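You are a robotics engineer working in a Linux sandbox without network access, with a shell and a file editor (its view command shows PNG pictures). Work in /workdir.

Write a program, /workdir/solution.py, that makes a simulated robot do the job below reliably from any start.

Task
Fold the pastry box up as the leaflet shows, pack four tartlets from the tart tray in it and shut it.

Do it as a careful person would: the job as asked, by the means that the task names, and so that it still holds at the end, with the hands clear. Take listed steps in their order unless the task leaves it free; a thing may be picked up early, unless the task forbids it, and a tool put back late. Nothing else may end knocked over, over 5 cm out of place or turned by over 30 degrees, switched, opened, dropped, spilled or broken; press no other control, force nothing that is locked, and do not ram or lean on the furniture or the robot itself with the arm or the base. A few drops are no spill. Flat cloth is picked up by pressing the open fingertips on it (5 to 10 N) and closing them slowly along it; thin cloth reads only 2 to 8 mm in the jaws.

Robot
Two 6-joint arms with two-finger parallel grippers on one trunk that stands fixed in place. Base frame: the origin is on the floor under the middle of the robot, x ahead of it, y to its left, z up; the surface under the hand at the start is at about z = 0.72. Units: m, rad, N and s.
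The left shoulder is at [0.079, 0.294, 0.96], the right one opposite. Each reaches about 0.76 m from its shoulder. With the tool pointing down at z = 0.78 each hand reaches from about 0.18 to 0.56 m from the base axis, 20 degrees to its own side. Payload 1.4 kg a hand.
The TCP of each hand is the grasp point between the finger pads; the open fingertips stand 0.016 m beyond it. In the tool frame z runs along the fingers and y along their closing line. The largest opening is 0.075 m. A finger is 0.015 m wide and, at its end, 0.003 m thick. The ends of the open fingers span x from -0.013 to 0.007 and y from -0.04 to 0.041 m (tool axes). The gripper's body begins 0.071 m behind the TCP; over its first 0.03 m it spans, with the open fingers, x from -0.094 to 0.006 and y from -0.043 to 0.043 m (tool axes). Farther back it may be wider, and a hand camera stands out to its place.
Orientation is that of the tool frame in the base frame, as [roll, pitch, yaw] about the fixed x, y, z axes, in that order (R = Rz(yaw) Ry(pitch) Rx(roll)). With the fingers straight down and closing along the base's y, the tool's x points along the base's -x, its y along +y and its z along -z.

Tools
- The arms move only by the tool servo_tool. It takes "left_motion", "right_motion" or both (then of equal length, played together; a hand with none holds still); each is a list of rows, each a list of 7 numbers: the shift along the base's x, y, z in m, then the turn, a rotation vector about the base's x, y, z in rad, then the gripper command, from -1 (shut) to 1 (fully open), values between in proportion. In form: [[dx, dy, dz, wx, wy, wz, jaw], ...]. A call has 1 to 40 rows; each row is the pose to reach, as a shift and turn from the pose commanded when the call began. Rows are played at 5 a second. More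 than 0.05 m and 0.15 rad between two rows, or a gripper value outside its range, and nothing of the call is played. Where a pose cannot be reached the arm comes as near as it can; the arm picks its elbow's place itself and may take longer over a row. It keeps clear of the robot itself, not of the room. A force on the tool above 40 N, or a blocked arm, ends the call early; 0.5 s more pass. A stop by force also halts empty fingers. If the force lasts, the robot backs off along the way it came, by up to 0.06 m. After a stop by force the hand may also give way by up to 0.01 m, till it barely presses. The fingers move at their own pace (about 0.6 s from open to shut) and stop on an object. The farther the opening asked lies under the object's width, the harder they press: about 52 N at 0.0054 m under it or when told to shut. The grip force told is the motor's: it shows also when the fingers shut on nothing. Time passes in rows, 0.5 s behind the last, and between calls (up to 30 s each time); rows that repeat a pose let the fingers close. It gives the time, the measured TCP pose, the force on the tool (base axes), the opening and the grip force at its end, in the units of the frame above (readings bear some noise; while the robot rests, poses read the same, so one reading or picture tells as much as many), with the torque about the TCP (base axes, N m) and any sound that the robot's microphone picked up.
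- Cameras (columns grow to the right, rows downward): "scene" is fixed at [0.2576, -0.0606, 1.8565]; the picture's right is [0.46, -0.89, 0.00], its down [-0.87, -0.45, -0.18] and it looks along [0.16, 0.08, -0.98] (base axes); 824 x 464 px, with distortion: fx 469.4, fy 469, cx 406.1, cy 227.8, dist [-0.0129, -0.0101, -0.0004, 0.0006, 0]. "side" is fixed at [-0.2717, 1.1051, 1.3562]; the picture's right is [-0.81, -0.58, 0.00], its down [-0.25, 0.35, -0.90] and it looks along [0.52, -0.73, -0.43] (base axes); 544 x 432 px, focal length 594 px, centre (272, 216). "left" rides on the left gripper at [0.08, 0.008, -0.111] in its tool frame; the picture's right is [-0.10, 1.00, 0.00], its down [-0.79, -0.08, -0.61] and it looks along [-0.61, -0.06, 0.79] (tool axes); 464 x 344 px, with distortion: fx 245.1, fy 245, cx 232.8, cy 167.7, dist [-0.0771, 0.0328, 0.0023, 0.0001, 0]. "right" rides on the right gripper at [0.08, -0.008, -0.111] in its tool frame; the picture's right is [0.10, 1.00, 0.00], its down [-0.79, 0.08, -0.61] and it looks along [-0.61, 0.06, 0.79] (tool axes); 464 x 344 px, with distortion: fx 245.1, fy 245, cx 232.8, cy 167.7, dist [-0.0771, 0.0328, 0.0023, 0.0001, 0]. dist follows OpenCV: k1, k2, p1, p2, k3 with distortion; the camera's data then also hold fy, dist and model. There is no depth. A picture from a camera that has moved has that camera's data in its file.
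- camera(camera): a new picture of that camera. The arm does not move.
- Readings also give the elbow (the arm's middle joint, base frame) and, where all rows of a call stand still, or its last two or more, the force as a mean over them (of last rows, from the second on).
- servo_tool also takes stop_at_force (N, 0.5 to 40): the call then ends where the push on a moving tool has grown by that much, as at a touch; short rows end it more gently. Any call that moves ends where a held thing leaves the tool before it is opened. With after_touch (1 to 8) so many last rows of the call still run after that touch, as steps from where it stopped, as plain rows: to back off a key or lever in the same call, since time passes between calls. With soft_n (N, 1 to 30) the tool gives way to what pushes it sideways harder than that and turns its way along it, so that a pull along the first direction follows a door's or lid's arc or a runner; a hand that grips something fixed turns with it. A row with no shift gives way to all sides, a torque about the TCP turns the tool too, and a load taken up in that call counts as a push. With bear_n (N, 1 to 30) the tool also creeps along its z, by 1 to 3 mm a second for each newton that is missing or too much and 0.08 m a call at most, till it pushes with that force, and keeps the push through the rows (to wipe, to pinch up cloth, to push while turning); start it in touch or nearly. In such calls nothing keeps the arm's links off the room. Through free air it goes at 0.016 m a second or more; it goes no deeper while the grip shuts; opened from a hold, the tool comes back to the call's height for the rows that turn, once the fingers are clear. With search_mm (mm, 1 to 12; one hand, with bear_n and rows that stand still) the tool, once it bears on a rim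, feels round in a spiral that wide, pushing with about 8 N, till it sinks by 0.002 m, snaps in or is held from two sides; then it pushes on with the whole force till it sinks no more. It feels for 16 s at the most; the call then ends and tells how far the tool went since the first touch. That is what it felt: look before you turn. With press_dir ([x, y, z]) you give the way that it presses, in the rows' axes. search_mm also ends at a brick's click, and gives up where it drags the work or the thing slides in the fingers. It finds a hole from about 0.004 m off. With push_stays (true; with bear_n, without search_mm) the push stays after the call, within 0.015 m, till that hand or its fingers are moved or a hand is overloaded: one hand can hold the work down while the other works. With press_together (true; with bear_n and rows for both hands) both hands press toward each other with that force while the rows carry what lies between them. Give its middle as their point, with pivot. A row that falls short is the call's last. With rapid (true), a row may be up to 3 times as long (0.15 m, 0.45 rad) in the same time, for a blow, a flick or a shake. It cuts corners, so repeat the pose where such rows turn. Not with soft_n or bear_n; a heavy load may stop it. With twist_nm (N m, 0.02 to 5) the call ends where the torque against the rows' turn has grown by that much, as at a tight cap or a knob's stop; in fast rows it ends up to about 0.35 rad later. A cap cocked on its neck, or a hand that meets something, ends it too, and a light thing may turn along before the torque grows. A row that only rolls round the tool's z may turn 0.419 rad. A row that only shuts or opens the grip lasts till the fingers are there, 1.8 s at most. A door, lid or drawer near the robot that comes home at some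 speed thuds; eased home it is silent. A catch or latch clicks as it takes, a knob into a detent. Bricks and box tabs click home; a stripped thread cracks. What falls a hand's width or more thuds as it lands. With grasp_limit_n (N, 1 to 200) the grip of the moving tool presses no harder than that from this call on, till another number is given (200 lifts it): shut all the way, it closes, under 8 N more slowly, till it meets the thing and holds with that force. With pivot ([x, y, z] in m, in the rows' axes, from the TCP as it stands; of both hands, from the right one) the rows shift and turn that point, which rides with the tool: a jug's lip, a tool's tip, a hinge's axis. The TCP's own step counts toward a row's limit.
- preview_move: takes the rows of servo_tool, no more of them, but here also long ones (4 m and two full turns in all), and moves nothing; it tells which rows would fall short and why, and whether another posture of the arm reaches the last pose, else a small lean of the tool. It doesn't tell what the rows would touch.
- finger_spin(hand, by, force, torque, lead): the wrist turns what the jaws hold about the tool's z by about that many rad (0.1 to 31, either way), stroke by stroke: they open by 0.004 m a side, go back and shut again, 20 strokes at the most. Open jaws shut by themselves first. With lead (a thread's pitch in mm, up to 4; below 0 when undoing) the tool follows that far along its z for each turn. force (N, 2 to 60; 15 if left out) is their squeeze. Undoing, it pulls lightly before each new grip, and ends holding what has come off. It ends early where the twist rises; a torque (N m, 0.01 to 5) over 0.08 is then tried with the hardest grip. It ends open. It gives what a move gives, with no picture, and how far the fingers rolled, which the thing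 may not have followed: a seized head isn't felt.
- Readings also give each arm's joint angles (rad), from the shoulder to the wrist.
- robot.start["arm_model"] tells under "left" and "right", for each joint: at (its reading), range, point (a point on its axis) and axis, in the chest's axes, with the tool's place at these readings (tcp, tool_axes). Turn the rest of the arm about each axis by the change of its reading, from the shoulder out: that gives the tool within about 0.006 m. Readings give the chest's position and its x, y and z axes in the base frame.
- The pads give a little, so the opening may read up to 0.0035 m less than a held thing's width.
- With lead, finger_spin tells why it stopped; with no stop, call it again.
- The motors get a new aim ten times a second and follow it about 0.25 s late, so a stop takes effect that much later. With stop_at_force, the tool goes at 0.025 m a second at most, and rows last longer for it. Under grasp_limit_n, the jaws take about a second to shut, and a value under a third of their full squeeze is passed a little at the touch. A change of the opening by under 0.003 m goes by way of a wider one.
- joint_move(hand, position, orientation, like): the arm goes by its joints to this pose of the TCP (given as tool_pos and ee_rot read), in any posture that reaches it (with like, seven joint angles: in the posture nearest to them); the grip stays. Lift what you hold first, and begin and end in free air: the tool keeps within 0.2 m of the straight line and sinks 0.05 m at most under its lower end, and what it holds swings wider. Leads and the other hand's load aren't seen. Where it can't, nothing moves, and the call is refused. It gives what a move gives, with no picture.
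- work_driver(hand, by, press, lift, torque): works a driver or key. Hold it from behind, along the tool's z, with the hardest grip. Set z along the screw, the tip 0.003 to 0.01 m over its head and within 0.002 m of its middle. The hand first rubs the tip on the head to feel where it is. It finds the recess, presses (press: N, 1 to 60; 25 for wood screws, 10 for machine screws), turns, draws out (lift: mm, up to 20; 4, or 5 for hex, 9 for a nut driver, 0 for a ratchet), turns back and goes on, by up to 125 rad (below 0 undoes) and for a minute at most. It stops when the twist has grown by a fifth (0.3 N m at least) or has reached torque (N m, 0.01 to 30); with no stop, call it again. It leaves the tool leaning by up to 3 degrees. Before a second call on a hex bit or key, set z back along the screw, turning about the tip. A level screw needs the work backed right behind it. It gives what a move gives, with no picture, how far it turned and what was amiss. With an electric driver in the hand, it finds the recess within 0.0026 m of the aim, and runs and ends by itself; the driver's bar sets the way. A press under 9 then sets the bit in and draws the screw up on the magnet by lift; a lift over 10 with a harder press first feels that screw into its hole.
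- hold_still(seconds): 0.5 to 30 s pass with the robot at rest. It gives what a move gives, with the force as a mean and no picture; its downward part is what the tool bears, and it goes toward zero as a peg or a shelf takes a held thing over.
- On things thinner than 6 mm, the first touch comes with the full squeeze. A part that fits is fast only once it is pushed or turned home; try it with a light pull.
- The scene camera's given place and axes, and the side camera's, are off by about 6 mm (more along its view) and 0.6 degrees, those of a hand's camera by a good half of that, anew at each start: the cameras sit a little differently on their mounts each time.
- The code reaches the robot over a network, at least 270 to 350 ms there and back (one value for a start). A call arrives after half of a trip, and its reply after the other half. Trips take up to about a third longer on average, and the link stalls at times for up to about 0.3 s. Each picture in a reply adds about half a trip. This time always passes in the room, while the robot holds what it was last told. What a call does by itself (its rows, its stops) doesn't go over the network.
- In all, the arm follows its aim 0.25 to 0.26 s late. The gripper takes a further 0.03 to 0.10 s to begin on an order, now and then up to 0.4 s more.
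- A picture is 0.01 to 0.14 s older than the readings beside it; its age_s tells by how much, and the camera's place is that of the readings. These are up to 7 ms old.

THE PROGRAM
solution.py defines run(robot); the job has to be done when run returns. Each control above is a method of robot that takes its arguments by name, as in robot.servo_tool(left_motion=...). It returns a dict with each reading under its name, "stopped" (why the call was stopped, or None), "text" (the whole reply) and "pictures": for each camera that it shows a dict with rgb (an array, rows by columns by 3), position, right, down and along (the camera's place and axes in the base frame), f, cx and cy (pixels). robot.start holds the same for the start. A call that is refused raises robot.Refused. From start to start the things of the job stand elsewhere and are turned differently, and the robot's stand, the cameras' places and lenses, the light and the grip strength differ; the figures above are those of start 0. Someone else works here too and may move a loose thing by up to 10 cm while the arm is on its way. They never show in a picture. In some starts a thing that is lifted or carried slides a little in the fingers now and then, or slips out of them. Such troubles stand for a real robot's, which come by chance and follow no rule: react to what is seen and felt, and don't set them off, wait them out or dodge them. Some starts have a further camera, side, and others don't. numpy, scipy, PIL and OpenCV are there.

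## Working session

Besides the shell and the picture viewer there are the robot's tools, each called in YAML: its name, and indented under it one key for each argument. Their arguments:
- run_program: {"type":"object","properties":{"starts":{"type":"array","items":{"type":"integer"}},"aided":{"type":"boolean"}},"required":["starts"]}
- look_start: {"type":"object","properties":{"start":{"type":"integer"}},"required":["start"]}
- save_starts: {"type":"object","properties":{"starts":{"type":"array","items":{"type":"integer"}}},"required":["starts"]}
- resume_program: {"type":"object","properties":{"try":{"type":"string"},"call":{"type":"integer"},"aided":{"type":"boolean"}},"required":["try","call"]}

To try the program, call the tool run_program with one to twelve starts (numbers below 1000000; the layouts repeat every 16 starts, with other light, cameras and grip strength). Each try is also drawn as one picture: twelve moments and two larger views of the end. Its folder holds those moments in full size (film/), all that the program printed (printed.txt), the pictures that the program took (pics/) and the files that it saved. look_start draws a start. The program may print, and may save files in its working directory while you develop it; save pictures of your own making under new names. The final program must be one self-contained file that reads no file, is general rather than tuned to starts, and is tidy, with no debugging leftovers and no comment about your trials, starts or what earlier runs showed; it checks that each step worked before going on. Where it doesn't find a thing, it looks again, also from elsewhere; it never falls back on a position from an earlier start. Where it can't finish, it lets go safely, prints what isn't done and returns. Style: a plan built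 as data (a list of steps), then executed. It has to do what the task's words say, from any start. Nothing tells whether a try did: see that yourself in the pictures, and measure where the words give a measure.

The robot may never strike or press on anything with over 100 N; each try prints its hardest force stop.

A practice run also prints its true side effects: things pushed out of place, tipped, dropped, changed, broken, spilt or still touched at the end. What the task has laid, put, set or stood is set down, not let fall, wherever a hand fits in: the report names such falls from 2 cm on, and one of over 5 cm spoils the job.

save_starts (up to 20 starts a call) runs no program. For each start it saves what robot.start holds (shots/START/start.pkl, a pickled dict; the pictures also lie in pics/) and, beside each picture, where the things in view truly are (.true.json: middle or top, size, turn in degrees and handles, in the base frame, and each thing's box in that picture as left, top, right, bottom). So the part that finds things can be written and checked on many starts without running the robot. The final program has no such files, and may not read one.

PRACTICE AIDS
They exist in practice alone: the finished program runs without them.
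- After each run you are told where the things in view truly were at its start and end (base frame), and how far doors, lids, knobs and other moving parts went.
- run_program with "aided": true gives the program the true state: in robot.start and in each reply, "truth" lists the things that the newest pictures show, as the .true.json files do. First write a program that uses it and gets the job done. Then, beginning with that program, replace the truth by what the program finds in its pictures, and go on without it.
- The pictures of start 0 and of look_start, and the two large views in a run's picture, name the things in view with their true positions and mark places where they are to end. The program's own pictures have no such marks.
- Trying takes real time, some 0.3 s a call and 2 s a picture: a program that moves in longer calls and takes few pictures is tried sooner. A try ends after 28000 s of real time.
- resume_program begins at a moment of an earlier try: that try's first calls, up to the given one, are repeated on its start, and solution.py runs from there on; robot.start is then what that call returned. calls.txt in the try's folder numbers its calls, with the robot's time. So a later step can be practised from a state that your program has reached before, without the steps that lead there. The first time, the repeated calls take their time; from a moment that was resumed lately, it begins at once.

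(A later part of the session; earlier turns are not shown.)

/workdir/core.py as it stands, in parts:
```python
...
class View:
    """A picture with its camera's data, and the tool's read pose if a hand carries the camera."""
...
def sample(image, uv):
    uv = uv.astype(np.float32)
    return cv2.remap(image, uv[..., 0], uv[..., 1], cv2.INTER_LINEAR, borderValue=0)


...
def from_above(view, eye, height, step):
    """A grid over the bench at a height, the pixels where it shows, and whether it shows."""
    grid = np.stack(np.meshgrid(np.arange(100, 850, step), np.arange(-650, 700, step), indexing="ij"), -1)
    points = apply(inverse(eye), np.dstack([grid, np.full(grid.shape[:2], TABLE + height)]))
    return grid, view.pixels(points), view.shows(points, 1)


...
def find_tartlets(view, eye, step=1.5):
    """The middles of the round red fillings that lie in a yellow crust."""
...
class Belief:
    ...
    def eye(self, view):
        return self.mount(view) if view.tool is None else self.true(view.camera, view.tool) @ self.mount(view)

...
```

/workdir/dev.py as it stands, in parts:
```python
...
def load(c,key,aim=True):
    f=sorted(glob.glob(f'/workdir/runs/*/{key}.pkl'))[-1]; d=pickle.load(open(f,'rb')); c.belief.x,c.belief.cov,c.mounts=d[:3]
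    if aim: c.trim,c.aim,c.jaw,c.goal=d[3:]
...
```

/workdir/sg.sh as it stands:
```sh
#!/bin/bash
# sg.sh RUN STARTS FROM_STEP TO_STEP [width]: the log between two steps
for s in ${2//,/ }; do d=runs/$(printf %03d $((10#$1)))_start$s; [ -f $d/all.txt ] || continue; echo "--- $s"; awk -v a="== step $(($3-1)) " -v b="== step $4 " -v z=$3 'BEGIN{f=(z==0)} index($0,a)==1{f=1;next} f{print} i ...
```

```bash
cd /workdir && DROP='RS|LS|RFE|LFE|RBE|LBE|FW|WT|IW' N=44 ./sg.sh 96 25 18 20 170; ls runs/096_start25 | tr '\n' ' ' | sed 's/fit[0-9]*.jpg//g; s/ view[0-9]*.pkl//g; s/  */ /g'
```

```text
--- 25
choose left 104 0 0 0 0 299 110 -1 slack 4
408 see 0.80 RFE=73~2 WT=71~3 IW=12~4 | box 4 2 1 y1 LW88 TUCK-1 
412 clamped | l 2 249 137 F 1 0 0 w1 g56 | box 4 2 1 y1 RW90 LW88 TUCK-1 
413 turned | l 2 231 139 F 1 -1 1 w2 g56 | box 3 2 1 y1 LID1 RW90 LW88 TUCK101 
417 held | l 2 230 138 F 1 1 2 w2 g56 | box 3 2 1 y1 LID1 RW90 LW88 TUCK103 
418 back | l 1 241 137 F -1 0 1 w2 g56 | box 3 2 2 y1 RW90 LW88 TUCK59 
420 see 0.93 RFE=73~2 WT=71~3 IW=12~4 BW=39~0 TUCK=57~14 | box 5 0 1 y1 LW88 TUCK59 
== step 18 fold_tuck [] call 421 t1026 | box 5 0 1 y1 LW88 TUCK59 
428 holding | r -21 -80 26 F -0 1 11 w9 g23 | box 1 8 2 y-1 BW40 
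== step 19 bring_to_tray [] call 430 t1041 | box -4 -8 1 y-1 BW40 
choose right 20 slack 26
432 see 0.74 RFE=73~2 WT=71~3 IW=12~4 | box 0 -3 1 y-1 BW40 
tartlets [] ['686 -200', '613 -226', '537 -235', '464 -259']
choose 307 -274 33 37 40 40 0 15 5 6
choose right 10 slack 7
438 see 0.82 RFE=73~1 WT=71~3 IW=12~4 | box 1 -3 1 y-0 BW40 
tartlets [] ['686 -201', '613 -226', '537 -235', '464 -259']
choose 309 -272 33 37 40 40 0 15 5 6
choose right 10 slack 8
444 see 0.81 RFE=73~1 WT=71~3 IW=13~4 | box 2 -2 1 y-0 BW40 
tartlets [] ['686 -201', '613 -226', '537 -235', '464 -260']
choose 311 -270 33 37 40 40 0 15 5 6
choose right 10 slack 8
450 see 0.84 RFE=73~1 WT=70~3 IW=13~4 | box 1 -2 1 y0 BW40 
tartlets [] ['686 -201', '613 -226', '537 -235', '464 -260']
choose 311 -270 33 37 40 40 0 15 5 6
choose right 10 slack 8
456 see 0.85 RFE=73~1 WT=70~3 IW=14~4 | box 1 -2 1 y0 BW40 
tartlets [] ['686 -201', '613 -226', '537 -235', '464 -259']
choose 310 -269 33 37 40 40 0 15 5 6
choose right 10 slack 8
462 see 0.86 RFE=73~1 WT=70~3 IW=14~3 | box 2 -3 1 y-0 BW40 
tartlets [] ['686 -201', '613 -226', '537 -235', '464 -260']
choose 311 -270 33 37 40 40 0 15 5 6
choose right 10 slack 8
468 see 0.86 RFE=73~1 WT=69~3 IW=15~3 | box 3 -2 1 y-0 BW40 
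tartlets [] ['685 -201', '613 -227', '537 -235', '463 -260']
choose 312 -270 33 37 40 40 0 15 5 6
choose right 10 slack 9
474 see 0.85 RFE=73~1 WT=69~3 IW=15~3 | box 2 -2 1 y0 BW40 
tartlets [] ['685 -201', '613 -226', '536 -235', '464 -260']
choose 312 -269 33 37 40 40 0 15 5 6
 !! 478 pack four tartlets failed: 0 tartlets are in the box
480 found 0.87 scene 377 74 -2 | box 4 -2 1 y1 RW90 LW88 TUCK59 
all.txt calls.txt film film.png log.pkl pics printed.txt solution.py state_0005.pkl state_0017.pkl state_0028.pkl state_0041.pkl state_0099.pkl state_0139.pkl state_0148.pkl state_0159.pkl state_0173.pkl state_0204.pkl state_0220.pkl state_0231.pkl state_0243.pkl state_0302.pkl state_0312.pkl state_0341.pkl state_0370.pkl state_0406.pkl state_0421.pkl state_0430.pkl tview004.pkl tview434.pkl tview436.pkl tview440.pkl tview442.pkl tview446.pkl tview448.pkl tview452.pkl tview454.pkl tview458.pkl tview460.pkl tview464.pkl tview466.pkl tview470.pkl tview472.pkl tview476.pkl tview478.pkl tview487.pkl tview489.pkl tview493.pkl tview495.pkl tview499.pkl tview501.pkl tview505.pkl tview507.pkl tview511.pkl tview513.pkl tview517.pkl tview519.pkl tview523.pkl tview525.pkl tview529.pkl tview531.pkl tview540.pkl tview542.pkl tview546.pkl tview548.pkl tview552.pkl tview554.pkl tview558.pkl tview560.pkl tview564.pkl tview566.pkl tview570.pkl tview572.pkl tview576.pkl tview578.pkl tview582.pkl tview584.pkl tview593.pkl tview595.pkl tview599.pkl tview601.pkl tview605.pkl tview607.pkl tview611.pkl tview613.pkl tview617.pkl tview619.pkl tview623.pkl tview625.pkl tview629.pkl tview631.pkl tview635.pkl tview637.pkl 
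```

```bash
cd /workdir && python3 - <<'E'
import pickle,cv2
from core import *
d=pickle.load(open('runs/096_start25/tview436.pkl','rb'))
v=View(d['camera'],d['pic'],d['tool']); b=d['belief']
print(find_tartlets(v,b.eye(v)), b.eye(v).round(2))
cv2.imwrite('v/a.png',cv2.resize(v.rgb[:,:,::-1],None,fx=1.5,fy=1.5))
E
sed -n 405,436p core.py; sed -n 347,353p runs/096_start18/calls.txt | cut -c1-400
```

```text
[] [[-2.2000e-01  1.9000e-01  9.6000e-01  5.5756e+02]
 [ 9.7000e-01  1.4000e-01  2.0000e-01 -2.3294e+02]
 [-9.0000e-02  9.7000e-01 -2.2000e-01  8.1479e+02]
 [ 0.0000e+00  0.0000e+00  0.0000e+00  1.0000e+00]]
            middle = grid[0, 0] + step * np.array([u, v])
            off = np.linalg.norm(grid - middle, axis=2)
            if red[off < 8].mean() > 0.5 and red[off < radius * step].mean() > 0.6 and crust[abs(off - radius * step - 2) < 2].mean() > 0.12:
                found.append(middle)
    return found


# ------------------------------------------------------------------ what is known

class Belief:
    """A Kalman filter over the errors of arms and cameras, the box's pose and its creases' angles."""

    PARTS = {  # name: mean, standard deviation
        **{hand + " joints": ([0] * 6, [2, 1.5, 2, 2.5, 2, 2.5]) for hand in HANDS},
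        **{hand + " sag": ([0.9, 1.5, 0.5, 0.3], [0.8, 0.8, 0.6, 0.5]) for hand in HANDS},
        **{hand: ([0] * 6, [2.5] * 3 + [0.35] * 3) for hand in HANDS},
        "scene": ([0] * 6, [6, 6, 9] + [0.6] * 3),
        "play": ([0] * 6, [0.15, 0.1, 0.1, 0.2, 0.3, 0.3]),
        "box": ([0] * 3, [8, 8, 3]),
        **{name: ([0], [0.2]) for name in CREASES},
    }

    def __init__(self):
        ends = np.cumsum([len(mean) for mean, _ in self.PARTS.values()])
        self.at = {name: np.arange(end - len(part[0]), end) for (name, part), end in zip(self.PARTS.items(), ends)}
        self.x = np.concatenate([mean for mean, _ in self.PARTS.values()]).astype(float)
        self.cov = np.diag(np.concatenate([spread for _, spread in self.PARTS.values()]) ** 2)

    def __getitem__(self, name):
        return self.x[self.at[name]].squeeze()[()]

    def spread(self, name):
347 871.7 s servo_tool
348 879.3 s servo_tool
349 880.4 s servo_tool
350 881.7 s servo_tool
351 882.8 s servo_tool
352 884.1 s servo_tool
353 885.2 s servo_tool
```

View /workdir/v/a.png

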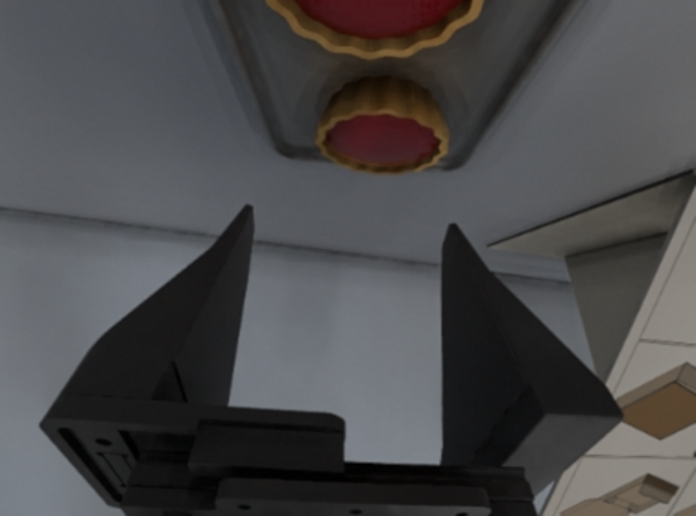

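```bash
cd /workdir && grep -n "def from_above" -A14 core.py; python3 - <<'E'
import pickle,cv2
from core import *
d=pickle.load(open('runs/096_start25/tview436.pkl','rb'))
v=View(d['camera'],d['pic'],d['tool']); b=d['belief']
step=1.5
grid, uv, shown = from_above(v, b.eye(v), 20, step)
red = ((sample(v.red, uv) > 0.75) & shown).astype(np.uint8)
crust = sample(v.yellow, uv) - np.median(v.yellow) > 0.3
print([ (t['centre']) for t in d['truth'] if t['name']=='tartlet'])
for blob in cv2.findContours(cv2.morphologyEx(red, cv2.MORPH_CLOSE, np.ones((3, 3))), cv2.RETR_EXTERNAL, cv2.CHAIN_APPROX_NONE)[0]:
    (vv, u), radius = cv2.minEnclosingCircle(blob)
    middle = grid[0, 0] + step * np.array([u, vv])
    off = np.linalg.norm(grid - middle, axis=2)
    if radius*step>4: print(middle,radius*step,red[off < 8].mean(), red[off < radius * step].mean(),crust[abs(off - radius * step - 2) < 2].mean())
for p in [(258,95),(258,75),(258,10),(258,113),(240,60)]: print(p,v.rgb[p[1],p[0]],v.red[p[1],p[0]],v.yellow[p[1],p[0]])
E
```

```text
369:def from_above(view, eye, height, step):
370-    """A grid over the bench at a height, the pixels where it shows, and whether it shows."""
371-    grid = np.stack(np.meshgrid(np.arange(100, 850, step), np.arange(-650, 700, step), indexing="ij"), -1)
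372-    points = apply(inverse(eye), np.dstack([grid, np.full(grid.shape[:2], TABLE + height)]))
373-    return grid, view.pixels(points), view.shows(points, 1)
374-
375-
376-def search_box(view, eye, frames, near, step=4, half=85):
377-    """For turns all round, how well the box's shape covers the brown on the bench at best: rows of score, x, y, yaw."""
378-    grid, uv, shown = from_above(view, eye, 0, step)
379-    red, yellow, green = (sample(image, uv) for image in (view.red, view.yellow, view.smooth[..., 1].copy()))
380-    grey = shown & (red + yellow < np.percentile((red + yellow)[shown], 10) + 0.12)
381-    off = np.hypot((red - np.median(red[grey]) - 0.18) / 0.07, (yellow - np.median(yellow[grey]) - 0.29) / 0.15)
382-    card = np.clip(3 - 3 * off, -1, 1) * (shown & ((off < 1) | (green > 0.5 * np.percentile(green[grey], 75))))
383-    card, eye, rows = np.pad(card.astype(np.float32), half), eye[:3, 3] - [*near, TABLE], []
[[0.617, -0.223, 0.733], [0.541, -0.232, 0.733], [0.689, -0.198, 0.733], [0.468, -0.257, 0.733]]
[ 683.5 -198.5] 21.476882457733154 0.7191011235955056 0.4764079147640791 1.0
[ 624.25 -218.75] 18.031372547149658 0.5568181818181818 0.2891304347826087 0.2863636363636364
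(258, 95) [67 30 34] 0.7357013 -0.10203385
(258, 75) [100  69  43] 0.3829193 0.44255066
(258, 10) [78 23 28] 1.0963855 -0.1563878
(258, 113) [49 31 12] 0.3806193 0.67862415
(240, 60) [34 22  9] 0.3656447 0.67560434
```

```bash
cd /workdir && DROP='RBE|LBE' N=75 ./sg.sh 96 31 13 13 165
```

```text
--- 31
choose left 125 10 20 -40 1 slack 5
209 see 0.85 | box 1 -1 1 y-1 RS78 LS81 RFE73 LFE69 FW29 WT1 
213 around | l 21 -121 24 F -0 2 -0 w30 | box 1 -1 1 y-1 RS78 LS81 RFE73 LFE69 FW29 WT1 
214 clamped | l 24 -120 27 F -0 1 -0 w2 g53 | box 1 -2 2 y-1 RS78 LS80 RFE73 LFE69 FW33 WT6 IW2 
215 turned | l 23 -122 14 F -5 4 18 w2 g53 | box 3 -3 3 y-2 t1 RS78 LS78 RFE73 LFE69 FW10 WT105 IW10 BW-1 
216 held | l 24 -123 15 F -3 1 14 w2 g53 | box 3 -4 3 y-2 t1 RS78 LS78 RFE73 LFE69 FW11 WT105 IW9 BW-1 
217 back | l 26 -124 24 F -2 2 -0 w2 g53 | box 4 -4 2 y-1 RS78 LS78 RFE73 LFE69 FW21 WT74 IW2 
219 see 0.91 FW=21~3 WT=62~9 IW=2~9 | box 1 -0 2 y-0 RS78 LS78 RFE73 LFE69 FW21 WT61 IW1 
choose left 181 30 -73 slack 20
221 see 0.71 | box 6 -3 2 y-0 RS78 LS78 RFE73 LFE69 FW21 WT61 IW1 
222 pinned | l -1 41 -1 F -1 -1 25 w0 g39 | box 6 -3 1 y-0 RS78 LS78 RFE73 LFE69 FW21 WT61 
choose right 180 10 slack 13
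224 see 0.63 | box 5 -4 1 y-1 RS78 LS78 RFE72 LFE69 FW21 WT61 IW1 
226 aim -126 8 has 1 -126 8 | r -0 -102 28 F -1 -1 0 w61 | box 5 -4 1 y-1 RS78 LS78 RFE72 LFE69 FW21 WT61 IW1 
229 aim -108 23 has 0 -108 22 | r -0 -84 42 F 3 -1 -3 w62 g2 | box 5 -4 1 y-1 RS78 LS76 RFE73 LFE72 FW43 WT61 IW1 
232 aim -91 31 has -0 -90 31 | r -1 -66 51 F -3 -7 -0 w62 g2 | box 5 -4 1 y-1 RS77 LS74 RFE89 LFE93 FW83 WT58 IW1 
236 aim -91 31 has -0 -89 31 | r -2 -74 43 F 0 -1 1 w38 | box 5 -4 1 y-1 RS79 LS77 RFE97 LFE101 FW87 WT62 IW4 
238 aim -91 31 has -1 -90 32 | r -2 -74 38 F -1 -1 6 w33 | box 5 -4 1 y-1 RS83 LS81 RFE98 LFE107 FW88 WT72 IW9 
241 aim -91 30 has 1 -90 31 | r -0 -74 32 F -2 -2 9 w29 | box 5 -4 1 y-1 RS90 LS92 RFE100 LFE110 FW91 WT89 IW13 
242 press 7 has 0 -86 33 | r -1 -72 33 F -1 -1 10 w29 g7 | box 5 -4 1 y-1 RS89 LS92 RFE91 LFE109 FW91 WT90 IW13 
243 press 10 has 1 -88 33 | r -0 -74 32 F -2 -1 11 w29 g7 | box 5 -4 1 y-1 RS89 LS92 RFE90 LFE108 FW91 WT90 IW14 
244 press 13 has 1 -88 32 | r -0 -74 31 F 0 2 14 w29 g6 | box 5 -4 1 y-1 RS89 LS92 RFE90 LFE106 FW91 WT90 IW14 
245 press 16 has 1 -89 31 | r -0 -74 30 F -1 -0 16 w29 g6 | box 5 -4 1 y-1 RS89 LS92 RFE90 LFE105 FW91 WT90 IW15 
246 press 19 has 1 -90 28 | r -0 -76 27 F 1 -1 19 w28 g3 | box 5 -4 1 y-1 RS89 LS92 RFE90 LFE103 FW90 WT89 IW24 
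247 press 22 has -2 -94 1 | r -3 -80 1 F 1 2 13 w28 | box 5 -4 1 y-1 RS90 LS90 RFE90 LFE90 FW90 WT98 IW54 
248 squeezed | r -3 -82 4 F 1 1 2 w8 g35 | box 5 -4 1 y-1 RS89 LS88 RFE90 LFE90 FW90 WT70 IW110 
249 opened | r -0 -79 5 F -0 -1 1 w27 | box 5 -4 1 y-1 RS89 LS88 RFE90 LFE90 FW90 WT70 IW108 
251 see 0.86 RFE=72~2 LFE=80~2 FW=83~2 WT=60~8 IW=33~10 | box 6 -8 1 y-1 RS89 LS88 RFE90 LFE90 FW90 WT70 IW108 
 !! 251 roll the inner wall over the ears and lock it failed: the tabs did not click
255 found 0.56 scene 390 163 -1 | box 4 -2 1 y0 RW1 
choose left 0 slack 37
257 see 0.68 RFE=71~2 FW=82~2 IW=33~10 | box 0 11 1 y-0 RS86 LS84 RFE84 LFE82 FW52 WT58 IW60 
choose left 181 30 -71 slack 20
259 see 0.83 RFE=71~2 FW=82~2 IW=29~4 | box 4 10 1 y1 RS86 LS84 RFE84 LFE82 FW52 WT58 IW60 
260 pinned | l -1 39 -0 F -0 -1 26 w0 g40 | box 4 10 1 y1 RS86 LS84 RFE84 LFE82 FW52 WT58 IW60 
choose right 180 10 slack 17
262 see 0.69 RFE=71~2 FW=82~2 IW=29~4 | box 6 7 1 y-0 RS86 LS84 RFE84 LFE82 FW51 WT58 IW60 
264 aim -101 31 has -0 -101 31 | r -1 -77 51 F -1 0 0 w61 | box 6 7 1 y-0 RS86 LS84 RFE84 LFE82 FW51 WT58 IW60 
268 aim -92 31 has 1 -78 39 | r -0 -55 60 F 1 -2 4 w61 | box 6 7 1 y-0 RS85 LS82 RFE89 LFE92 FW87 WT55 IW58 
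273 aim -91 31 has 1 -100 30 | r 0 -75 49 F -2 -5 5 w61 | box 6 7 1 y-0 RS85 LS80 RFE82 LFE79 FW50 WT54 IW57 
277 aim -91 31 has -6 -97 23 | r -7 -82 35 F -3 -5 3 w39 g8 | box 6 7 1 y-0 RS80 LS76 RFE76 LFE72 FW44 WT43 IW66 
281 aim -91 31 has -4 -93 29 | r -5 -77 34 F -1 -1 3 w36 g21 | box 6 7 1 y-0 RS79 LS75 RFE81 LFE91 FW60 WT16 IW95 
285 aim -91 30 has -2 -86 32 | r -3 -70 33 F 1 6 5 w35 g29 | box 6 7 1 y-0 RS79 LS81 RFE86 LFE113 FW76 WT10 IW101 
286 press 7 has -2 -83 32 | r -3 -68 32 F -3 0 4 w34 g41 | box 6 7 1 y-0 RS79 LS84 RFE87 LFE120 FW80 WT9 IW102 
287 press 10 has -2 -83 32 | r -3 -69 32 F -2 3 8 w34 g41 | box 6 7 1 y-0 RS79 LS84 RFE87 LFE119 FW79 WT8 IW103 
288 press 13 has -2 -84 31 | r -3 -69 31 F -4 2 11 w34 g41 | box 6 7 1 y-0 RS79 LS85 RFE86 LFE119 FW79 WT8 IW103 
289 press 16 has -2 -84 31 | r -3 -70 30 F -2 3 14 w34 g41 | box 6 7 1 y-0 RS79 LS85 RFE86 LFE118 FW78 WT9 IW103 
290 press 19 has -2 -85 30 | r -4 -71 30 F -3 2 16 w34 g41 | box 6 7 1 y-0 RS79 LS85 RFE86 LFE118 FW78 WT9 IW104 
291 press 22 has -3 -86 30 | r -4 -71 29 F -3 2 18 w34 g41 | box 6 7 1 y-0 RS80 LS86 RFE86 LFE117 FW78 WT9 IW104 
293 see 0.67 RFE=71~2 FW=79~3 WT=15~4 IW=65~5 | box 0 2 10 y-0 t6 RS80 LS81 RFE85 LFE85 FW72 WT10 IW103 BW6 
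 !! 293 roll the inner wall over the ears and lock it failed: the tabs did not click
 !! 296 heard: thud
297 found 0.71 scene 350 -422 -23 RFE=70~2 FW=74~2 | box -4 7 10 y0 t5 RS81 LS80 RFE79 LFE78 FW49 WT25 IW62 
choose left 40 slack -51
298 short 59 -155 112 -22 -8 -0 q -69 82 20 59 90 -2 want -69 79 27 46 89 -2 | l -146 150 22 F -2 2 0 w75 | box 91 48 45 y42 t17 LS80 LFE78 BW-3 LID-4 RW1 LW1 TUCK1 
299 short 101 -264 124 -47 -18 0 q -69 82 26 81 89 -2 want -69 79 27 46 89 -2 | l -233 236 12 F 2 -2 -0 w75 | box -141 8 -71 y-9 t46 RS81 LS80 RW1 LW1 TUCK1 left han
 !! 300 heard: thud
300 short 102 -263 124 -47 -18 0 q -69 82 26 81 89 -2 want -69 79 27 46 89 -2 | l -234 235 11 F 0 -2 -1 w75 | box -281 15 -604 y-139 t121 left hand out of reach, : r
 !! 300 roll the inner wall over the ears and lock it failed: the left hand did not get to its place
301 short 39 639 207 -4 -11 93 q -69 82 26 81 89 -2 want 45 13 96 70 89 18 | l -235 236 13 F -1 1 -0 w75 | box -281 15 -604 y-139 t121 left hand out of reach, : row 
302 short 39 639 207 -4 -11 93 q -69 82 27 81 89 -2 want 45 13 96 70 89 18 | l -235 236 13 F -1 1 -0 w75 | box -281 15 -604 y-139 t121 left hand out of reach, : row 
303 short 39 639 207 -4 -11 93 q -69 82 27 81 89 -2 want 45 13 96 70 89 18 | l -235 236 13 F -1 0 -0 w75 | box -281 15 -604 y-139 t121 left hand out of reach, : row 
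 !! 303 roll the inner wall over the ears and lock it failed: the left hand did not get to its place
Could not roll the inner wall over the ears and lock it: the left hand did not get to its place. Not done: roll the inner wall over the ears and lock it; raise the b
304 short 39 639 207 -4 -11 93 q -69 82 27 81 89 -2 want 45 13 96 70 89 18 | l -235 236 13 F 1 -1 -1 w75 | box -281 15 -604 y-139 t121 left hand out of reach, : row 
305 short 39 639 207 -4 -11 93 q -69 82 26 81 89 -2 want 45 13 96 70 89 18 | l -235 236 13 F -0 1 -1 w75 | box -281 15 -604 y-139 t121 left hand out of reach, : row 
306 short 39 639 207 -4 -11 93 q -69 82 26 81 89 -2 want 45 13 96 70 89 18 | l -235 236 13 F -1 0 0 w75 | box -281 15 -604 y-139 t121 left hand out of reach, : row 1
The left hand is not back at its place: the left hand did not get to its place
```

```bash
cd /workdir && NOBOX=1 PAT='press|squeez|opened|!!|== step|aim -91 30' DROP='RBE|LBE|BW|RW|LW' N=26 ./sg.sh 96 17,18,19,25,30 13 13 135
```

```text
--- 17
339 aim -91 30 has -0 -89 30 | r -2 -74 31 F -4 -2 9 w29 g2  RS87 LS87 RFE101 LFE102 FW91 WT79 IW19 
340 press 7 has 0 -89 29 | r -1 -75 28 F -1 -1 6 w28  RS90 LS90 RFE92 LFE92 FW89 WT95 IW15 
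341 press 10 has 0 -91 12 | r -1 -76 11 F -2 -1 4 w28  RS90 LS90 RFE90 LFE90 FW89 WT98 IW44 
342 press 13 has -1 -88 0 | r -2 -73 0 F 2 3 6 w28 g11  RS90 LS90 RFE89 LFE89 FW88 WT97 IW49 
343 squeezed | r -2 -82 1 F 2 3 -2 w8 g57  RS88 LS88 RFE90 LFE90 FW90 WT70 IW110 
344 opened | r -2 -84 3 F 1 1 -0 w28  RS88 LS88 RFE90 LFE90 FW90 WT70 IW108 
345 press 16 has -4 -99 0 | r -5 -85 -0 F -1 -3 8 w28  RS88 LS88 RFE90 LFE90 FW90 WT70 IW108 
346 squeezed | r -2 -83 1 F 2 2 -2 w8 g17  RS88 LS88 RFE90 LFE90 FW90 WT70 IW110 
347 opened | r -3 -83 2 F 1 1 -1 w28  RS88 LS88 RFE89 LFE89 FW89 WT76 IW102 
348 press 19 has -4 -97 0 | r -5 -82 -0 F -2 -2 10 w27  RS88 LS88 RFE89 LFE89 FW89 WT78 IW101 
349 squeezed | r -3 -82 1 F 1 2 -0 w8 g55  RS88 LS88 RFE89 LFE89 FW90 WT80 IW101 
350 opened | r -3 -83 3 F -1 -2 -1 w27  RS88 LS88 RFE89 LFE89 FW89 WT80 IW99 
351 press 22 has -5 -98 -0 | r -6 -84 -1 F -1 -2 11 w27  RS88 LS88 RFE89 LFE89 FW89 WT80 IW98 
 !! 352 heard: click, click
352 squeezed | r -4 -82 1 F -0 -1 -1 w8 g56  RS88 LS88 RFE89 LFE89 FW90 WT81 IW100 heard: click, click
353 opened | r -3 -82 4 F -1 -1 -0 w27  RS88 LS88 RFE89 LFE89 FW89 WT81 IW98 
== step 13 roll_front [] call 356 t769  RS88 LS88 RFE89 LFE89 FW89 WT81 IW98 
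--- 18
257 aim -91 30 has -1 -91 34 | r -2 -76 34 F -5 -7 18 w31 g2  RS88 LS90 RFE103 LFE112 FW91 WT79 IW22 
258 press 7 has -0 -93 6 | r -1 -79 5 F -1 -1 6 w27  RS89 LS89 RFE89 LFE89 FW88 WT94 IW60 
259 squeezed | r -1 -84 5 F -1 -4 8 w8 g44  RS89 LS88 RFE90 LFE90 FW90 WT70 IW111 
260 opened | r 5 -75 5 F -2 -3 5 w28  RS88 LS86 RFE89 LFE89 FW87 WT72 IW76 
261 press 10 has 6 -91 6 | r 4 -76 5 F 1 2 5 w28  RS88 LS86 RFE89 LFE89 FW87 WT72 IW76 
262 squeezed | r 4 -84 6 F 2 0 1 w8 g53  RS88 LS88 RFE90 LFE90 FW90 WT69 IW111 
263 opened | r 3 -80 6 F 1 2 0 w28  RS88 LS87 RFE89 LFE89 FW87 WT73 IW83 
264 press 13 has 2 -93 5 | r 0 -78 4 F -1 -4 7 w27  RS87 LS87 RFE89 LFE89 FW87 WT73 IW80 
265 squeezed | r 1 -84 6 F 1 1 0 w8 g25  RS88 LS88 RFE90 LFE90 FW90 WT71 IW109 
266 opened | r 0 -85 6 F 1 -1 1 w27  RS88 LS88 RFE89 LFE89 FW89 WT79 IW100 
267 press 16 has 0 -99 5 | r -1 -84 4 F -3 -6 10 w27  RS88 LS88 RFE89 LFE89 FW89 WT81 IW98 
 !! 268 heard: click, click
268 squeezed | r 1 -84 6 F 1 1 1 w8 g53  RS88 LS88 RFE90 LFE90 FW90 WT82 IW99 heard: click, click
269 opened | r 0 -87 6 F -0 -0 -0 w27  RS88 LS88 RFE89 LFE89 FW89 WT82 IW97 
== step 13 roll_front [] call 272 t683  RS88 LS88 RFE89 LFE89 FW89 WT82 IW97 
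--- 19
229 aim -91 30 has 1 -90 33 | r -0 -74 34 F -0 -0 13 w30 g5  RS86 LS87 RFE102 LFE106 FW91 WT73 IW28 
230 press 7 has 1 -88 33 | r -0 -74 32 F -1 -3 13 w30 g9  RS87 LS89 RFE101 LFE105 FW91 WT72 IW37 
231 press 10 has 1 -90 4 | r -0 -76 3 F 3 4 7 w28  RS90 LS90 RFE92 LFE91 FW91 WT98 IW50 
232 squeezed | r -1 -83 4 F 0 -2 4 w8 g52  RS88 LS88 RFE90 LFE90 FW90 WT71 IW109 
233 opened | r 1 -85 4 F -1 -0 2 w27  RS88 LS88 RFE89 LFE89 FW89 WT80 IW98 
 !! 234 heard: click, click
234 press 13 has 2 -99 4 | r 0 -85 3 F -0 -2 7 w27  RS88 LS88 RFE89 LFE89 FW89 WT81 IW98 heard: click, click
235 squeezed | r 1 -83 4 F 1 0 -1 w8 g51  RS88 LS88 RFE89 LFE89 FW90 WT82 IW99 
236 opened | r 0 -84 4 F 0 -1 0 w27  RS88 LS88 RFE89 LFE89 FW89 WT82 IW97 
== step 13 roll_front [] call 239 t570  RS88 LS88 RFE89 LFE89 FW89 WT82 IW97 
--- 25
282 aim -91 30 has -1 -91 32 | r -2 -75 33 F -6 -5 12 w30 g4  RS90 LS91 RFE103 LFE111 FW91 WT87 IW11 
283 press 7 has -1 -89 33 | r -2 -75 32 F -3 -3 11 w30 g11  RS90 LS92 RFE98 LFE108 FW91 WT89 IW15 
284 press 10 has -1 -90 32 | r -2 -75 31 F -3 -4 14 w30 g10  RS90 LS92 RFE96 LFE107 FW91 WT89 IW16 
285 press 13 has 0 -91 31 | r -1 -77 30 F -3 -3 17 w29 g8  RS90 LS92 RFE94 LFE106 FW91 WT89 IW17 
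286 press 16 has -0 -91 30 | r -1 -77 29 F -2 -1 17 w29 g8  RS90 LS92 RFE92 LFE104 FW91 WT89 IW20 
 !! 287 stopped in row 3 (right hand): the force on the tool passed its limit at 40 N (the reading
288 press 19 has 0 -88 6 | r -1 -74 5 F 5 5 0 w27 g9  RS90 LS90 RFE89 LFE89 FW88 WT97 IW52 
289 squeezed | r -0 -83 7 F -0 1 3 w8 g56  RS89 LS88 RFE90 LFE90 FW90 WT70 IW110 
290 opened | r -1 -84 4 F -1 0 -0 w27  RS89 LS88 RFE90 LFE90 FW90 WT70 IW108 
291 press 22 has -3 -98 2 | r -4 -83 1 F -1 -2 13 w27  RS89 LS88 RFE90 LFE90 FW90 WT70 IW108 
292 squeezed | r -1 -83 4 F 0 2 2 w8 g36  RS88 LS87 RFE90 LFE90 FW90 WT70 IW111 
293 opened | r -2 -86 4 F 1 1 2 w27  RS88 LS88 RFE89 LFE89 FW89 WT78 IW100 
 !! 295 roll the inner wall over the ears and lock it failed: the tabs did not click
 !! 296 heard: click, click
== step 13 roll_front [] call 302 t734  RS88 LS88 RFE89 LFE89 FW89 WT81 IW98 
--- 30
215 aim -91 30 has -1 -90 34 | r -2 -75 34 F -1 -1 15 w30 g4  RS84 LS84 RFE104 LFE109 FW92 WT65 IW31 
216 press 7 has -1 -89 34 | r -2 -75 34 F -3 -2 16 w30 g11  RS84 LS85 RFE103 LFE107 FW91 WT61 IW43 
217 press 10 has -1 -90 33 | r -2 -76 32 F 0 -1 15 w29 g9  RS84 LS86 RFE102 LFE107 FW91 WT62 IW45 
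 !! 218 stopped in row 3 (right hand): the force on the tool passed its limit at 40 N (the reading
219 press 13 has -2 -93 5 | r -4 -79 4 F 0 1 1 w28 g5  RS90 LS90 RFE89 LFE89 FW88 WT97 IW51 
220 squeezed | r -3 -87 3 F 1 1 1 w8 g51  RS89 LS88 RFE90 LFE90 FW90 WT70 IW110 
221 opened | r -1 -84 5 F -0 -0 1 w28  RS89 LS87 RFE89 LFE89 FW87 WT71 IW85 
222 press 16 has -2 -95 2 | r -3 -81 1 F -2 -3 9 w28  RS89 LS87 RFE89 LFE89 FW87 WT71 IW80 
223 squeezed | r -2 -87 3 F 1 0 2 w8 g51  RS88 LS88 RFE90 LFE90 FW90 WT70 IW110 
224 opened | r -1 -86 3 F -0 1 0 w28  RS88 LS87 RFE89 LFE89 FW88 WT71 IW91 
225 press 19 has -2 -99 2 | r -3 -85 1 F -0 -3 12 w27  RS88 LS87 RFE89 LFE89 FW88 WT72 IW88 
226 squeezed | r -2 -86 3 F 2 2 1 w8 g32  RS88 LS88 RFE90 LFE90 FW90 WT72 IW108 
227 opened | r -2 -90 4 F 0 0 1 w27  RS88 LS88 RFE89 LFE89 FW89 WT76 IW102 
228 press 22 has -2 -105 2 | r -3 -91 1 F 0 -3 15 w27  RS88 LS88 RFE89 LFE89 FW89 WT77 IW101 
229 squeezed | r -2 -87 3 F 1 1 2 w8 g39  RS88 LS88 RFE90 LFE90 FW90 WT79 IW102 
230 opened | r -1 -92 3 F 0 -1 3 w27  RS88 LS88 RFE89 LFE89 FW89 WT79 IW100 
 !! 232 roll the inner wall over the ears and lock it failed: the tabs did not click
 !! 250 heard: click, click
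261 aim -91 30 has -0 -107 10 | r -2 -92 10 F -2 -3 1 w30  RS88 LS88 RFE89 LFE89 FW89 WT81 IW98 
262 press 7 has -2 -101 4 | r -3 -86 3 F -2 -3 5 w28  RS88 LS88 RFE89 LFE89 FW89 WT81 IW98 
263 squeezed | r -1 -84 4 F 2 1 2 w8 g37  RS88 LS88 RFE90 LFE90 FW90 WT82 IW99 
264 opened | r -2 -87 4 F -0 -1 0 w27  RS88 LS88 RFE89 LFE89 FW89 WT82 IW97 
== step 13 roll_front [] call 267 t634  RS88 LS88 RFE89 LFE89 FW89 WT82 IW97 
```

```bash
cd /workdir && for s in 16 17 18 19 22 25 27 30 31; do echo -n "$s: "; grep -E '^== step (6|7|8|9|10|11|12) ' runs/096_start$s/all.txt | sed -E 's/.* (RS[0-9]+) (LS[0-9]+).*/\1\/\2/; s/[RL]S//g' | tr '\n' ' '; echo; done; NOBOX=1 ./sg.sh 96 19,31 7 8 150;  NOBOX=1 ./sg.sh 96 19,31 10 11 150
```

```text
16: 86/51 86/80 86/78 80/78 80/79 80/79 79/79 
17: 85/42 85/83 85/67 77/67 77/80 80/80 78/83 
18: 86/52 86/80 86/77 78/77 78/78 80/78 79/76 
19: 86/49 85/80 85/77 76/77 76/80 79/80 78/80 
22: 86/48 86/78 86/77 76/77 76/80 80/80 78/78 
25: 86/50 86/80 86/76 78/76 78/78 80/78 78/80 
27: 87/52 87/83 87/79 80/79 80/81 80/81 78/83 
30: 87/45 87/79 87/76 80/76 80/79 80/79 78/81 
31: 87/47 86/78 86/78 79/78 79/79 80/79 78/81 
--- 19
choose left 139 76 1 -30 -40 slack 2
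117 see 0.95 RBE=32~2  RS86 LS49 RFE-6 RBE-3 LBE29 
118 clamped | l -76 -45 21 F -1 -1 2 w2 g52  t1 RS86 LS74 RFE-6 RBE-3 LBE29 FW1 
120 turned | l -64 -43 15 F -1 0 1 w2 g52  t1 RS85 LS137 RFE-6 LFE-3 RBE-3 LBE-3 BW-2 
124 see 0.80 LS=85~3 RBE=32~2 LBE=30~2  RS85 LS80 LFE-1 RBE-3 LBE6 
== step 7 bend ['LS', 14, 10] call 125 t287  RS85 LS80 LFE-1 RBE-3 LBE6 
choose right 180 30 38 slack 20
128 see 0.88 RBE=32~2 LBE=30~2  RS85 LS80 RFE-6 LFE-1 RBE-3 LBE6 
129 pinned | r -3 -50 1 F -3 -3 16 w0 g40  RS85 LS80 RFE-6 LFE-1 RBE-3 LBE6 
choose left -160 0 slack 6
131 see 0.88 LBE=30~2  RS85 LS80 RFE-6 LFE-1 LBE6 
133 swept | l -64 62 17 F 1 1 1 w0 g37  RS85 LS78 RFE-6 LFE-1 LBE147 
137 held | l -55 62 16 F 1 0 -1 w0 g38  RS85 LS77 RFE-6 LFE-1 RBE-3 LBE135 
139 see 0.91 LBE=80~15  RS85 LS77 RFE-6 LFE-1 LBE76 
== step 8 fold_ear ['left', 'LBE', 80] call 140 t325  RS85 LS77 RFE-6 LFE-1 LBE76 
--- 31
choose right 139 76 -1 45 -40 slack 3
114 see 0.95 RFE=0~0 RBE=29~2  RS87 LS47 RFE-10 RBE-3 LBE30 
115 clamped | r -79 -30 27 F -0 -0 0 w1 g52  t1 RS87 LS73 RFE-10 RBE-3 LBE30 
117 turned | r -64 -33 18 F -1 -0 1 w2 g53  t2 RS86 LS135 RFE-10 LFE-2 RBE-3 FW1 BW-3 
121 see 0.95 LS=82~1 RFE=0~0 LBE=30~2  RS86 LS78 RFE-9 LFE-1 LBE9 FW1 
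== step 7 bend ['LS', 14, 10] call 122 t298  RS86 LS78 RFE-9 LFE-1 LBE9 FW1 
choose right 181 30 38 slack 17
124 see 0.86 RFE=0~0 RBE=29~2 LBE=30~2  RS86 LS78 RFE-9 LFE-1 RBE-3 LBE9 FW1 
125 pinned | r -2 -50 -0 F -3 -2 15 w0 g36  RS86 LS78 RFE-9 LFE-1 RBE-3 LBE9 FW1 
choose left -160 0 slack 6
127 see 0.92 RFE=0~0 LBE=30~2  RS86 LS78 RFE-9 LFE-1 LBE9 FW1 
129 swept | l -65 62 17 F 1 0 1 w0 g40  RS86 LS78 RFE-9 LFE-1 LBE149 FW1 
133 held | l -56 62 15 F 0 -0 -0 w0 g40  RS86 LS78 RFE-9 LFE-1 RBE-3 LBE136 FW1 
135 see 0.99 RFE=0~0 LBE=80~15  RS86 LS78 RFE-9 LFE-1 LBE78 FW1 
== step 8 fold_ear ['left', 'LBE', 80] call 136 t331  RS86 LS78 RFE-9 LFE-1 LBE78 FW1 
--- 19
choose left 180 30 -74 slack 20
155 see 0.75 RS=85~1 RBE=80~15  RS76 LS77 RFE-6 LFE-1 RBE-4 LBE76 
156 pinned | l -1 46 -1 F -1 0 14 w0 g38  RS76 LS77 RFE-6 LFE-1 RBE-4 LBE76 
choose right 160 10 slack 7
158 see 0.92 RS=85~1 RBE=80~15  RS76 LS77 LFE-1 RBE-4 LBE76 
160 swept | r -54 -63 20 F -1 -2 -0 w0 g40  RS76 LS80 RFE-6 LFE135 RBE-4 LBE76 
164 held | r -48 -72 15 F -1 -1 -0 w0 g41  RS76 LS80 RFE-6 LFE119 RBE-4 LBE76 
166 see 0.92 RS=85~1 LFE=70~15 RBE=80~15  RS76 LS80 RFE-6 LFE70 RBE-4 LBE76 
== step 10 fold_ear ['right', 'LFE', 70] call 167 t396  RS76 LS80 RFE-6 LFE70 RBE-4 LBE76 
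choose right -80 30 slack 6
169 see 0.69 RS=85~1 RBE=79~15  RS76 LS80 RFE-6 RBE-4 LBE76 
171 swept | r 59 -59 30 F 0 0 -1 w0 g40  RS78 LS80 RFE142 LFE70 RBE-4 LBE76 
175 held | r 49 -69 18 F -0 -1 0 w0 g40  RS78 LS80 RFE124 LFE70 RBE-4 LBE76 
177 see 0.73 RFE=68~14 RBE=79~15  RS79 LS80 RFE73 LFE70 RBE-4 LBE76 
== step 11 fold_ear ['right', 'RFE', 70] call 178 t431  RS79 LS80 RFE73 LFE70 RBE-4 LBE76 
--- 31
choose left 180 30 -75 slack 20
171 see 0.93 RFE=0~0  RS79 LS78 RFE-9 LFE-1 RBE84 LBE78 
172 pinned | l -0 44 0 F -3 1 14 w0 g41  RS79 LS78 RFE-9 LFE-1 RBE84 LBE78 
choose right 160 10 slack 5
174 see 0.91  RS79 LS78 LFE-1 RBE84 LBE78 
176 swept | r -56 -64 21 F -1 -2 0 w0 g41  RS79 LS80 RFE-9 LFE134 RBE84 LBE78 
180 held | r -50 -72 14 F 0 -1 -0 w0 g41  RS79 LS79 RFE-9 LFE116 RBE84 LBE78 
182 see 0.91 RFE=0~0 LFE=70~15  RS79 LS79 RFE-9 LFE69 RBE84 LBE78 
== step 10 fold_ear ['right', 'LFE', 70] call 183 t462  RS79 LS79 RFE-9 LFE69 RBE84 LBE78 
choose right -80 30 slack 6
185 see 0.77 RFE=0~0  RS79 LS79 RFE-9 LFE69 RBE84 LBE78 
187 swept | r 56 -59 29 F -4 -5 1 w0 g40  RS80 LS79 RFE143 LFE69 RBE84 LBE78 
191 held | r 48 -69 18 F 0 -0 0 w0 g41  RS79 LS79 RFE124 LFE69 RBE84 LBE78 
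193 see 0.65 RFE=69~14  RS80 LS79 RFE73 LFE69 RBE84 LBE78 
== step 11 fold_ear ['right', 'RFE', 70] call 194 t497  RS80 LS79 RFE73 LFE69 RBE84 LBE78 
```

```bash
cd /workdir && DROP='RBE|LBE|BW|RW|LW' N=22 ./sg.sh 96 16 13 13 150; DROP='RBE|LBE|BW|RW|LW' PAT='choose|around|clamped|turned|see' N=6 ./sg.sh 96 17,18,19,22,25,27,30 13 13 150
```

```text
--- 16
choose left 125 20 12 -30 1 slack 5
207 see 0.81 | box -6 -3 2 y0 RS79 LS79 RFE73 LFE71 FW28 
211 around | l 12 -121 20 F 1 -0 -0 w30 | box -6 -3 2 y0 RS79 LS79 RFE73 LFE71 FW28 
212 clamped | l 12 -117 25 F -3 4 3 w2 g52 | box -6 -0 1 y0 RS79 LS79 RFE73 LFE71 FW35 WT10 
213 turned | l 13 -120 6 F -3 1 13 w2 g52 | box -5 -0 3 y0 t1 RS79 LS78 RFE73 LFE72 FW2 WT116 IW8 
214 held | l 13 -120 6 F -0 -0 12 w2 g52 | box -5 -0 3 y0 t1 RS79 LS78 RFE73 LFE72 FW2 WT116 IW8 
215 back | l 12 -118 17 F -2 1 -1 w2 g52 | box -6 4 2 y1 RS79 LS78 RFE73 LFE72 FW15 WT79 IW2 
217 see 0.93 FW=14~3 WT=63~8 IW=8~9 | box -4 -1 2 y1 RS79 LS78 RFE73 LFE72 FW15 WT68 IW1 
choose left 180 30 -85 slack 20
219 see 0.81 | box -1 1 2 y1 RS79 LS78 RFE73 LFE72 FW15 WT68 IW1 
220 pinned | l 0 40 0 F -1 -0 26 w0 g38 | box -1 1 1 y1 RS79 LS78 RFE73 LFE72 FW15 WT68 
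choose right 180 30 slack 10
222 see 0.71 | box -2 -0 1 y0 RS79 LS78 RFE73 LFE72 FW15 WT68 IW1 
226 aim -127 4 has 3 -125 7 | r 1 -101 27 F -2 -4 4 w61 | box -2 -0 1 y0 RS79 LS78 RFE73 LFE72 FW15 WT68 IW1 
 !! 227 stopped in row 3 (right hand): the force on the tool passed its limit at 40 N (the reading
230 aim -109 21 has -1 -110 21 | r -2 -86 40 F 2 -2 -2 w61 | box -2 -0 1 y0 RS79 LS78 RFE73 LFE72 FW38 WT68 IW1 
235 aim -91 31 has -1 -96 18 | r -2 -72 38 F -0 -8 -0 w62 g3 | box -2 -0 1 y0 RS78 LS76 RFE77 LFE76 FW51 WT68 IW1 
239 aim -91 31 has -3 -94 9 | r -4 -79 20 F 0 -1 -0 w37 | box -2 1 1 y0 RS78 LS75 RFE75 LFE72 FW46 WT59 
243 aim -91 31 has -3 -113 7 | r -3 -97 12 F -2 -1 3 w33 | box -2 1 1 y0 RS77 LS75 RFE74 LFE72 FW33 WT59 
247 aim -91 30 has -4 -118 6 | r -5 -102 7 F 0 -1 1 w30 | box -2 1 1 y0 RS77 LS75 RFE74 LFE72 FW33 WT59 
248 press 7 has -4 -114 10 | r -5 -99 8 F -3 -9 8 w30 | box -2 1 1 y0 RS77 LS75 RFE74 LFE72 FW44 WT61 
249 squeezed | r -0 -89 18 F 1 -1 6 w5 g15 | box -2 1 1 y0 RS77 LS74 RFE88 LFE88 FW85 WT20 IW-7 
--- 17
choose left 125 10 20 -40 1 slack 5
308 see 0.72 | box 11 -3 2 y1 RS78 LS83 RFE73 LFE71 FW29 
312 around | l 21 -122 22 F -0 2 -0 w29 | box 11 -3 2 y1 RS78 LS83 RFE73 LFE71 FW29 
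313 clamped | l 21 -120 23 F -1 5 1 w2 g57 | box 11 -2 2 y1 RS78 LS81 RFE73 LFE71 FW32 WT6 IW2 
314 turned | l 22 -123 13 F -5 2 16 w2 g57 | box 13 -4 2 y-0 t1 RS78 LS79 RFE73 LFE69 FW14 WT106 IW6 
318 see 0.75 LBE=80~15 FW=24~3 WT=61~8 IW=3~8 | box 6 -0 2 y0 RS78 LS79 RFE73 LFE69 FW25 WT62 IW2 
--- 18
choose left 125 20 12 -30 1 slack 6
224 see 0.86 | box -20 -3 1 y1 RS79 LS76 RFE74 LFE73 FW28 WT1 IW1 
226 around | l 11 -120 20 F 0 -1 0 w30 | box -20 -3 1 y1 RS79 LS76 RFE74 LFE73 FW28 WT1 IW1 
227 clamped | l 12 -116 25 F -3 5 1 w2 g53 | box -16 -2 2 y0 RS79 LS76 RFE74 LFE72 FW37 WT10 
228 turned | l 13 -120 8 F -2 2 14 w1 g54 | box -14 0 3 y-1 t1 RS78 LS76 RFE75 LFE72 FW6 WT113 IW7 
232 see 0.90 FW=14~3 WT=61~9 IW=8~9 | box -14 -2 2 y1 RS78 LS76 RFE75 LFE72 FW16 WT66 IW1 
--- 19
choose left 125 10 20 -40 1 slack 5
193 see 0.86 | box -3 -8 1 y-1 RS78 LS80 RFE73 LFE70 FW29 
197 around | l 21 -121 22 F 2 -0 0 w29 | box -3 -8 1 y-1 RS78 LS80 RFE73 LFE70 FW29 
198 clamped | l 21 -120 25 F -0 -0 -0 w2 g52 | box -3 -7 2 y-1 RS78 LS80 RFE73 LFE70 FW33 WT6 IW1 
199 turned | l 21 -119 9 F -3 2 14 w2 g53 | box -1 -7 3 y-2 t1 RS78 LS78 RFE73 LFE70 FW10 WT110 IW5 
203 see 0.89 RBE=73~9 FW=21~3 WT=62~9 IW=4~9 | box -1 -8 2 y-0 RS78 LS78 RFE73 LFE70 FW22 WT64 IW1 
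--- 22
choose left 125 10 20 -40 1 slack 5
182 see 0.81 | box 7 -5 1 y-1 RS78 LS78 RFE72 LFE68 FW28 
186 around | l 19 -119 21 F -0 3 -1 w29 | box 7 -5 1 y-1 RS78 LS78 RFE72 LFE68 FW28 
187 clamped | l 21 -118 24 F -1 4 1 w2 g58 | box 8 -6 1 y-1 RS78 LS78 RFE72 LFE68 FW35 WT3 IW-1 
188 turned | l 50 -114 29 F 2 3 12 w2 g59 | box 39 -41 1 y-2 RS57 LS57 RFE154 LFE154 FW113 WT14 IW-2 
192 see 0.51 RS=85~1 LS=78~1 RFE=52~4 LFE=68~15 RBE=74~9 FW=18~5 WT=62~10 IW=-3~11 | box 4 -25 2 y-5 RS70 LS65 RFE93 LFE92 FW74 WT2 IW1 
--- 25
choose left 125 10 20 -40 1 slack 5
246 see 0.82 | box 4 1 2 y0 RS78 LS80 RFE73 LFE70 FW33 
250 around | l 20 -119 26 F -1 1 -0 w30 | box 4 1 2 y0 RS78 LS80 RFE73 LFE70 FW33 
251 clamped | l 22 -119 28 F 1 -3 -0 w2 g56 | box 5 2 2 y0 RS78 LS79 RFE73 LFE70 FW35 WT6 IW3 
252 turned | l 22 -118 9 F -3 0 15 w2 g56 | box 8 2 2 y-1 t1 RS78 LS79 RFE73 LFE69 FW9 WT110 IW7 
256 see 0.91 FW=19~3 WT=61~9 IW=5~9 | box 4 0 2 y0 RS78 LS79 RFE73 LFE69 FW20 WT64 IW1 
--- 27
choose left 125 10 20 -40 1 slack 5
325 see 0.91 | box 0 -11 1 y-2 RS78 LS83 RFE72 LFE72 FW32 WT1 
329 around | l 20 -119 23 F -0 0 -1 w30 | box 0 -11 1 y-2 RS78 LS83 RFE72 LFE72 FW32 WT1 
330 clamped | l 21 -116 27 F -0 0 -0 w2 g57 | box 1 -12 1 y-2 RS78 LS80 RFE72 LFE73 FW38 WT4 IW-1 
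331 turned | l 56 -116 36 F -2 5 15 w3 g57 | box 41 -46 1 y-4 RS67 LS67 RFE152 LFE151 FW106 WT23 IW-2 
335 see 0.50 RS=81~1 LS=83~1 RFE=67~14 LFE=68~14 FW=18~15 WT=65~15 IW=5~15 | box 12 -19 1 y-6 RS70 LS67 RFE88 LFE88 FW63 WT9 
--- 30
choose left 125 10 20 -40 1 slack 5
181 see 0.84 | box -7 4 1 y1 RS78 LS81 RFE72 LFE71 FW28 WT1 
183 around | l 20 -121 21 F -0 -1 -1 w29 | box -7 4 1 y1 RS78 LS81 RFE72 LFE71 FW28 WT1 
184 clamped | l 21 -120 24 F -3 3 2 w2 g51 | box -5 3 2 y1 RS78 LS81 RFE72 LFE71 FW31 WT6 IW3 
185 turned | l 24 -120 14 F -1 1 13 w2 g51 | box 0 2 3 y0 t1 RS78 LS80 RFE72 LFE71 FW14 WT101 IW11 
189 see 0.91 RBE=77~6 FW=21~3 WT=61~9 IW=2~9 | box -7 2 2 y1 RS78 LS80 RFE72 LFE71 FW22 WT59 IW1 
```

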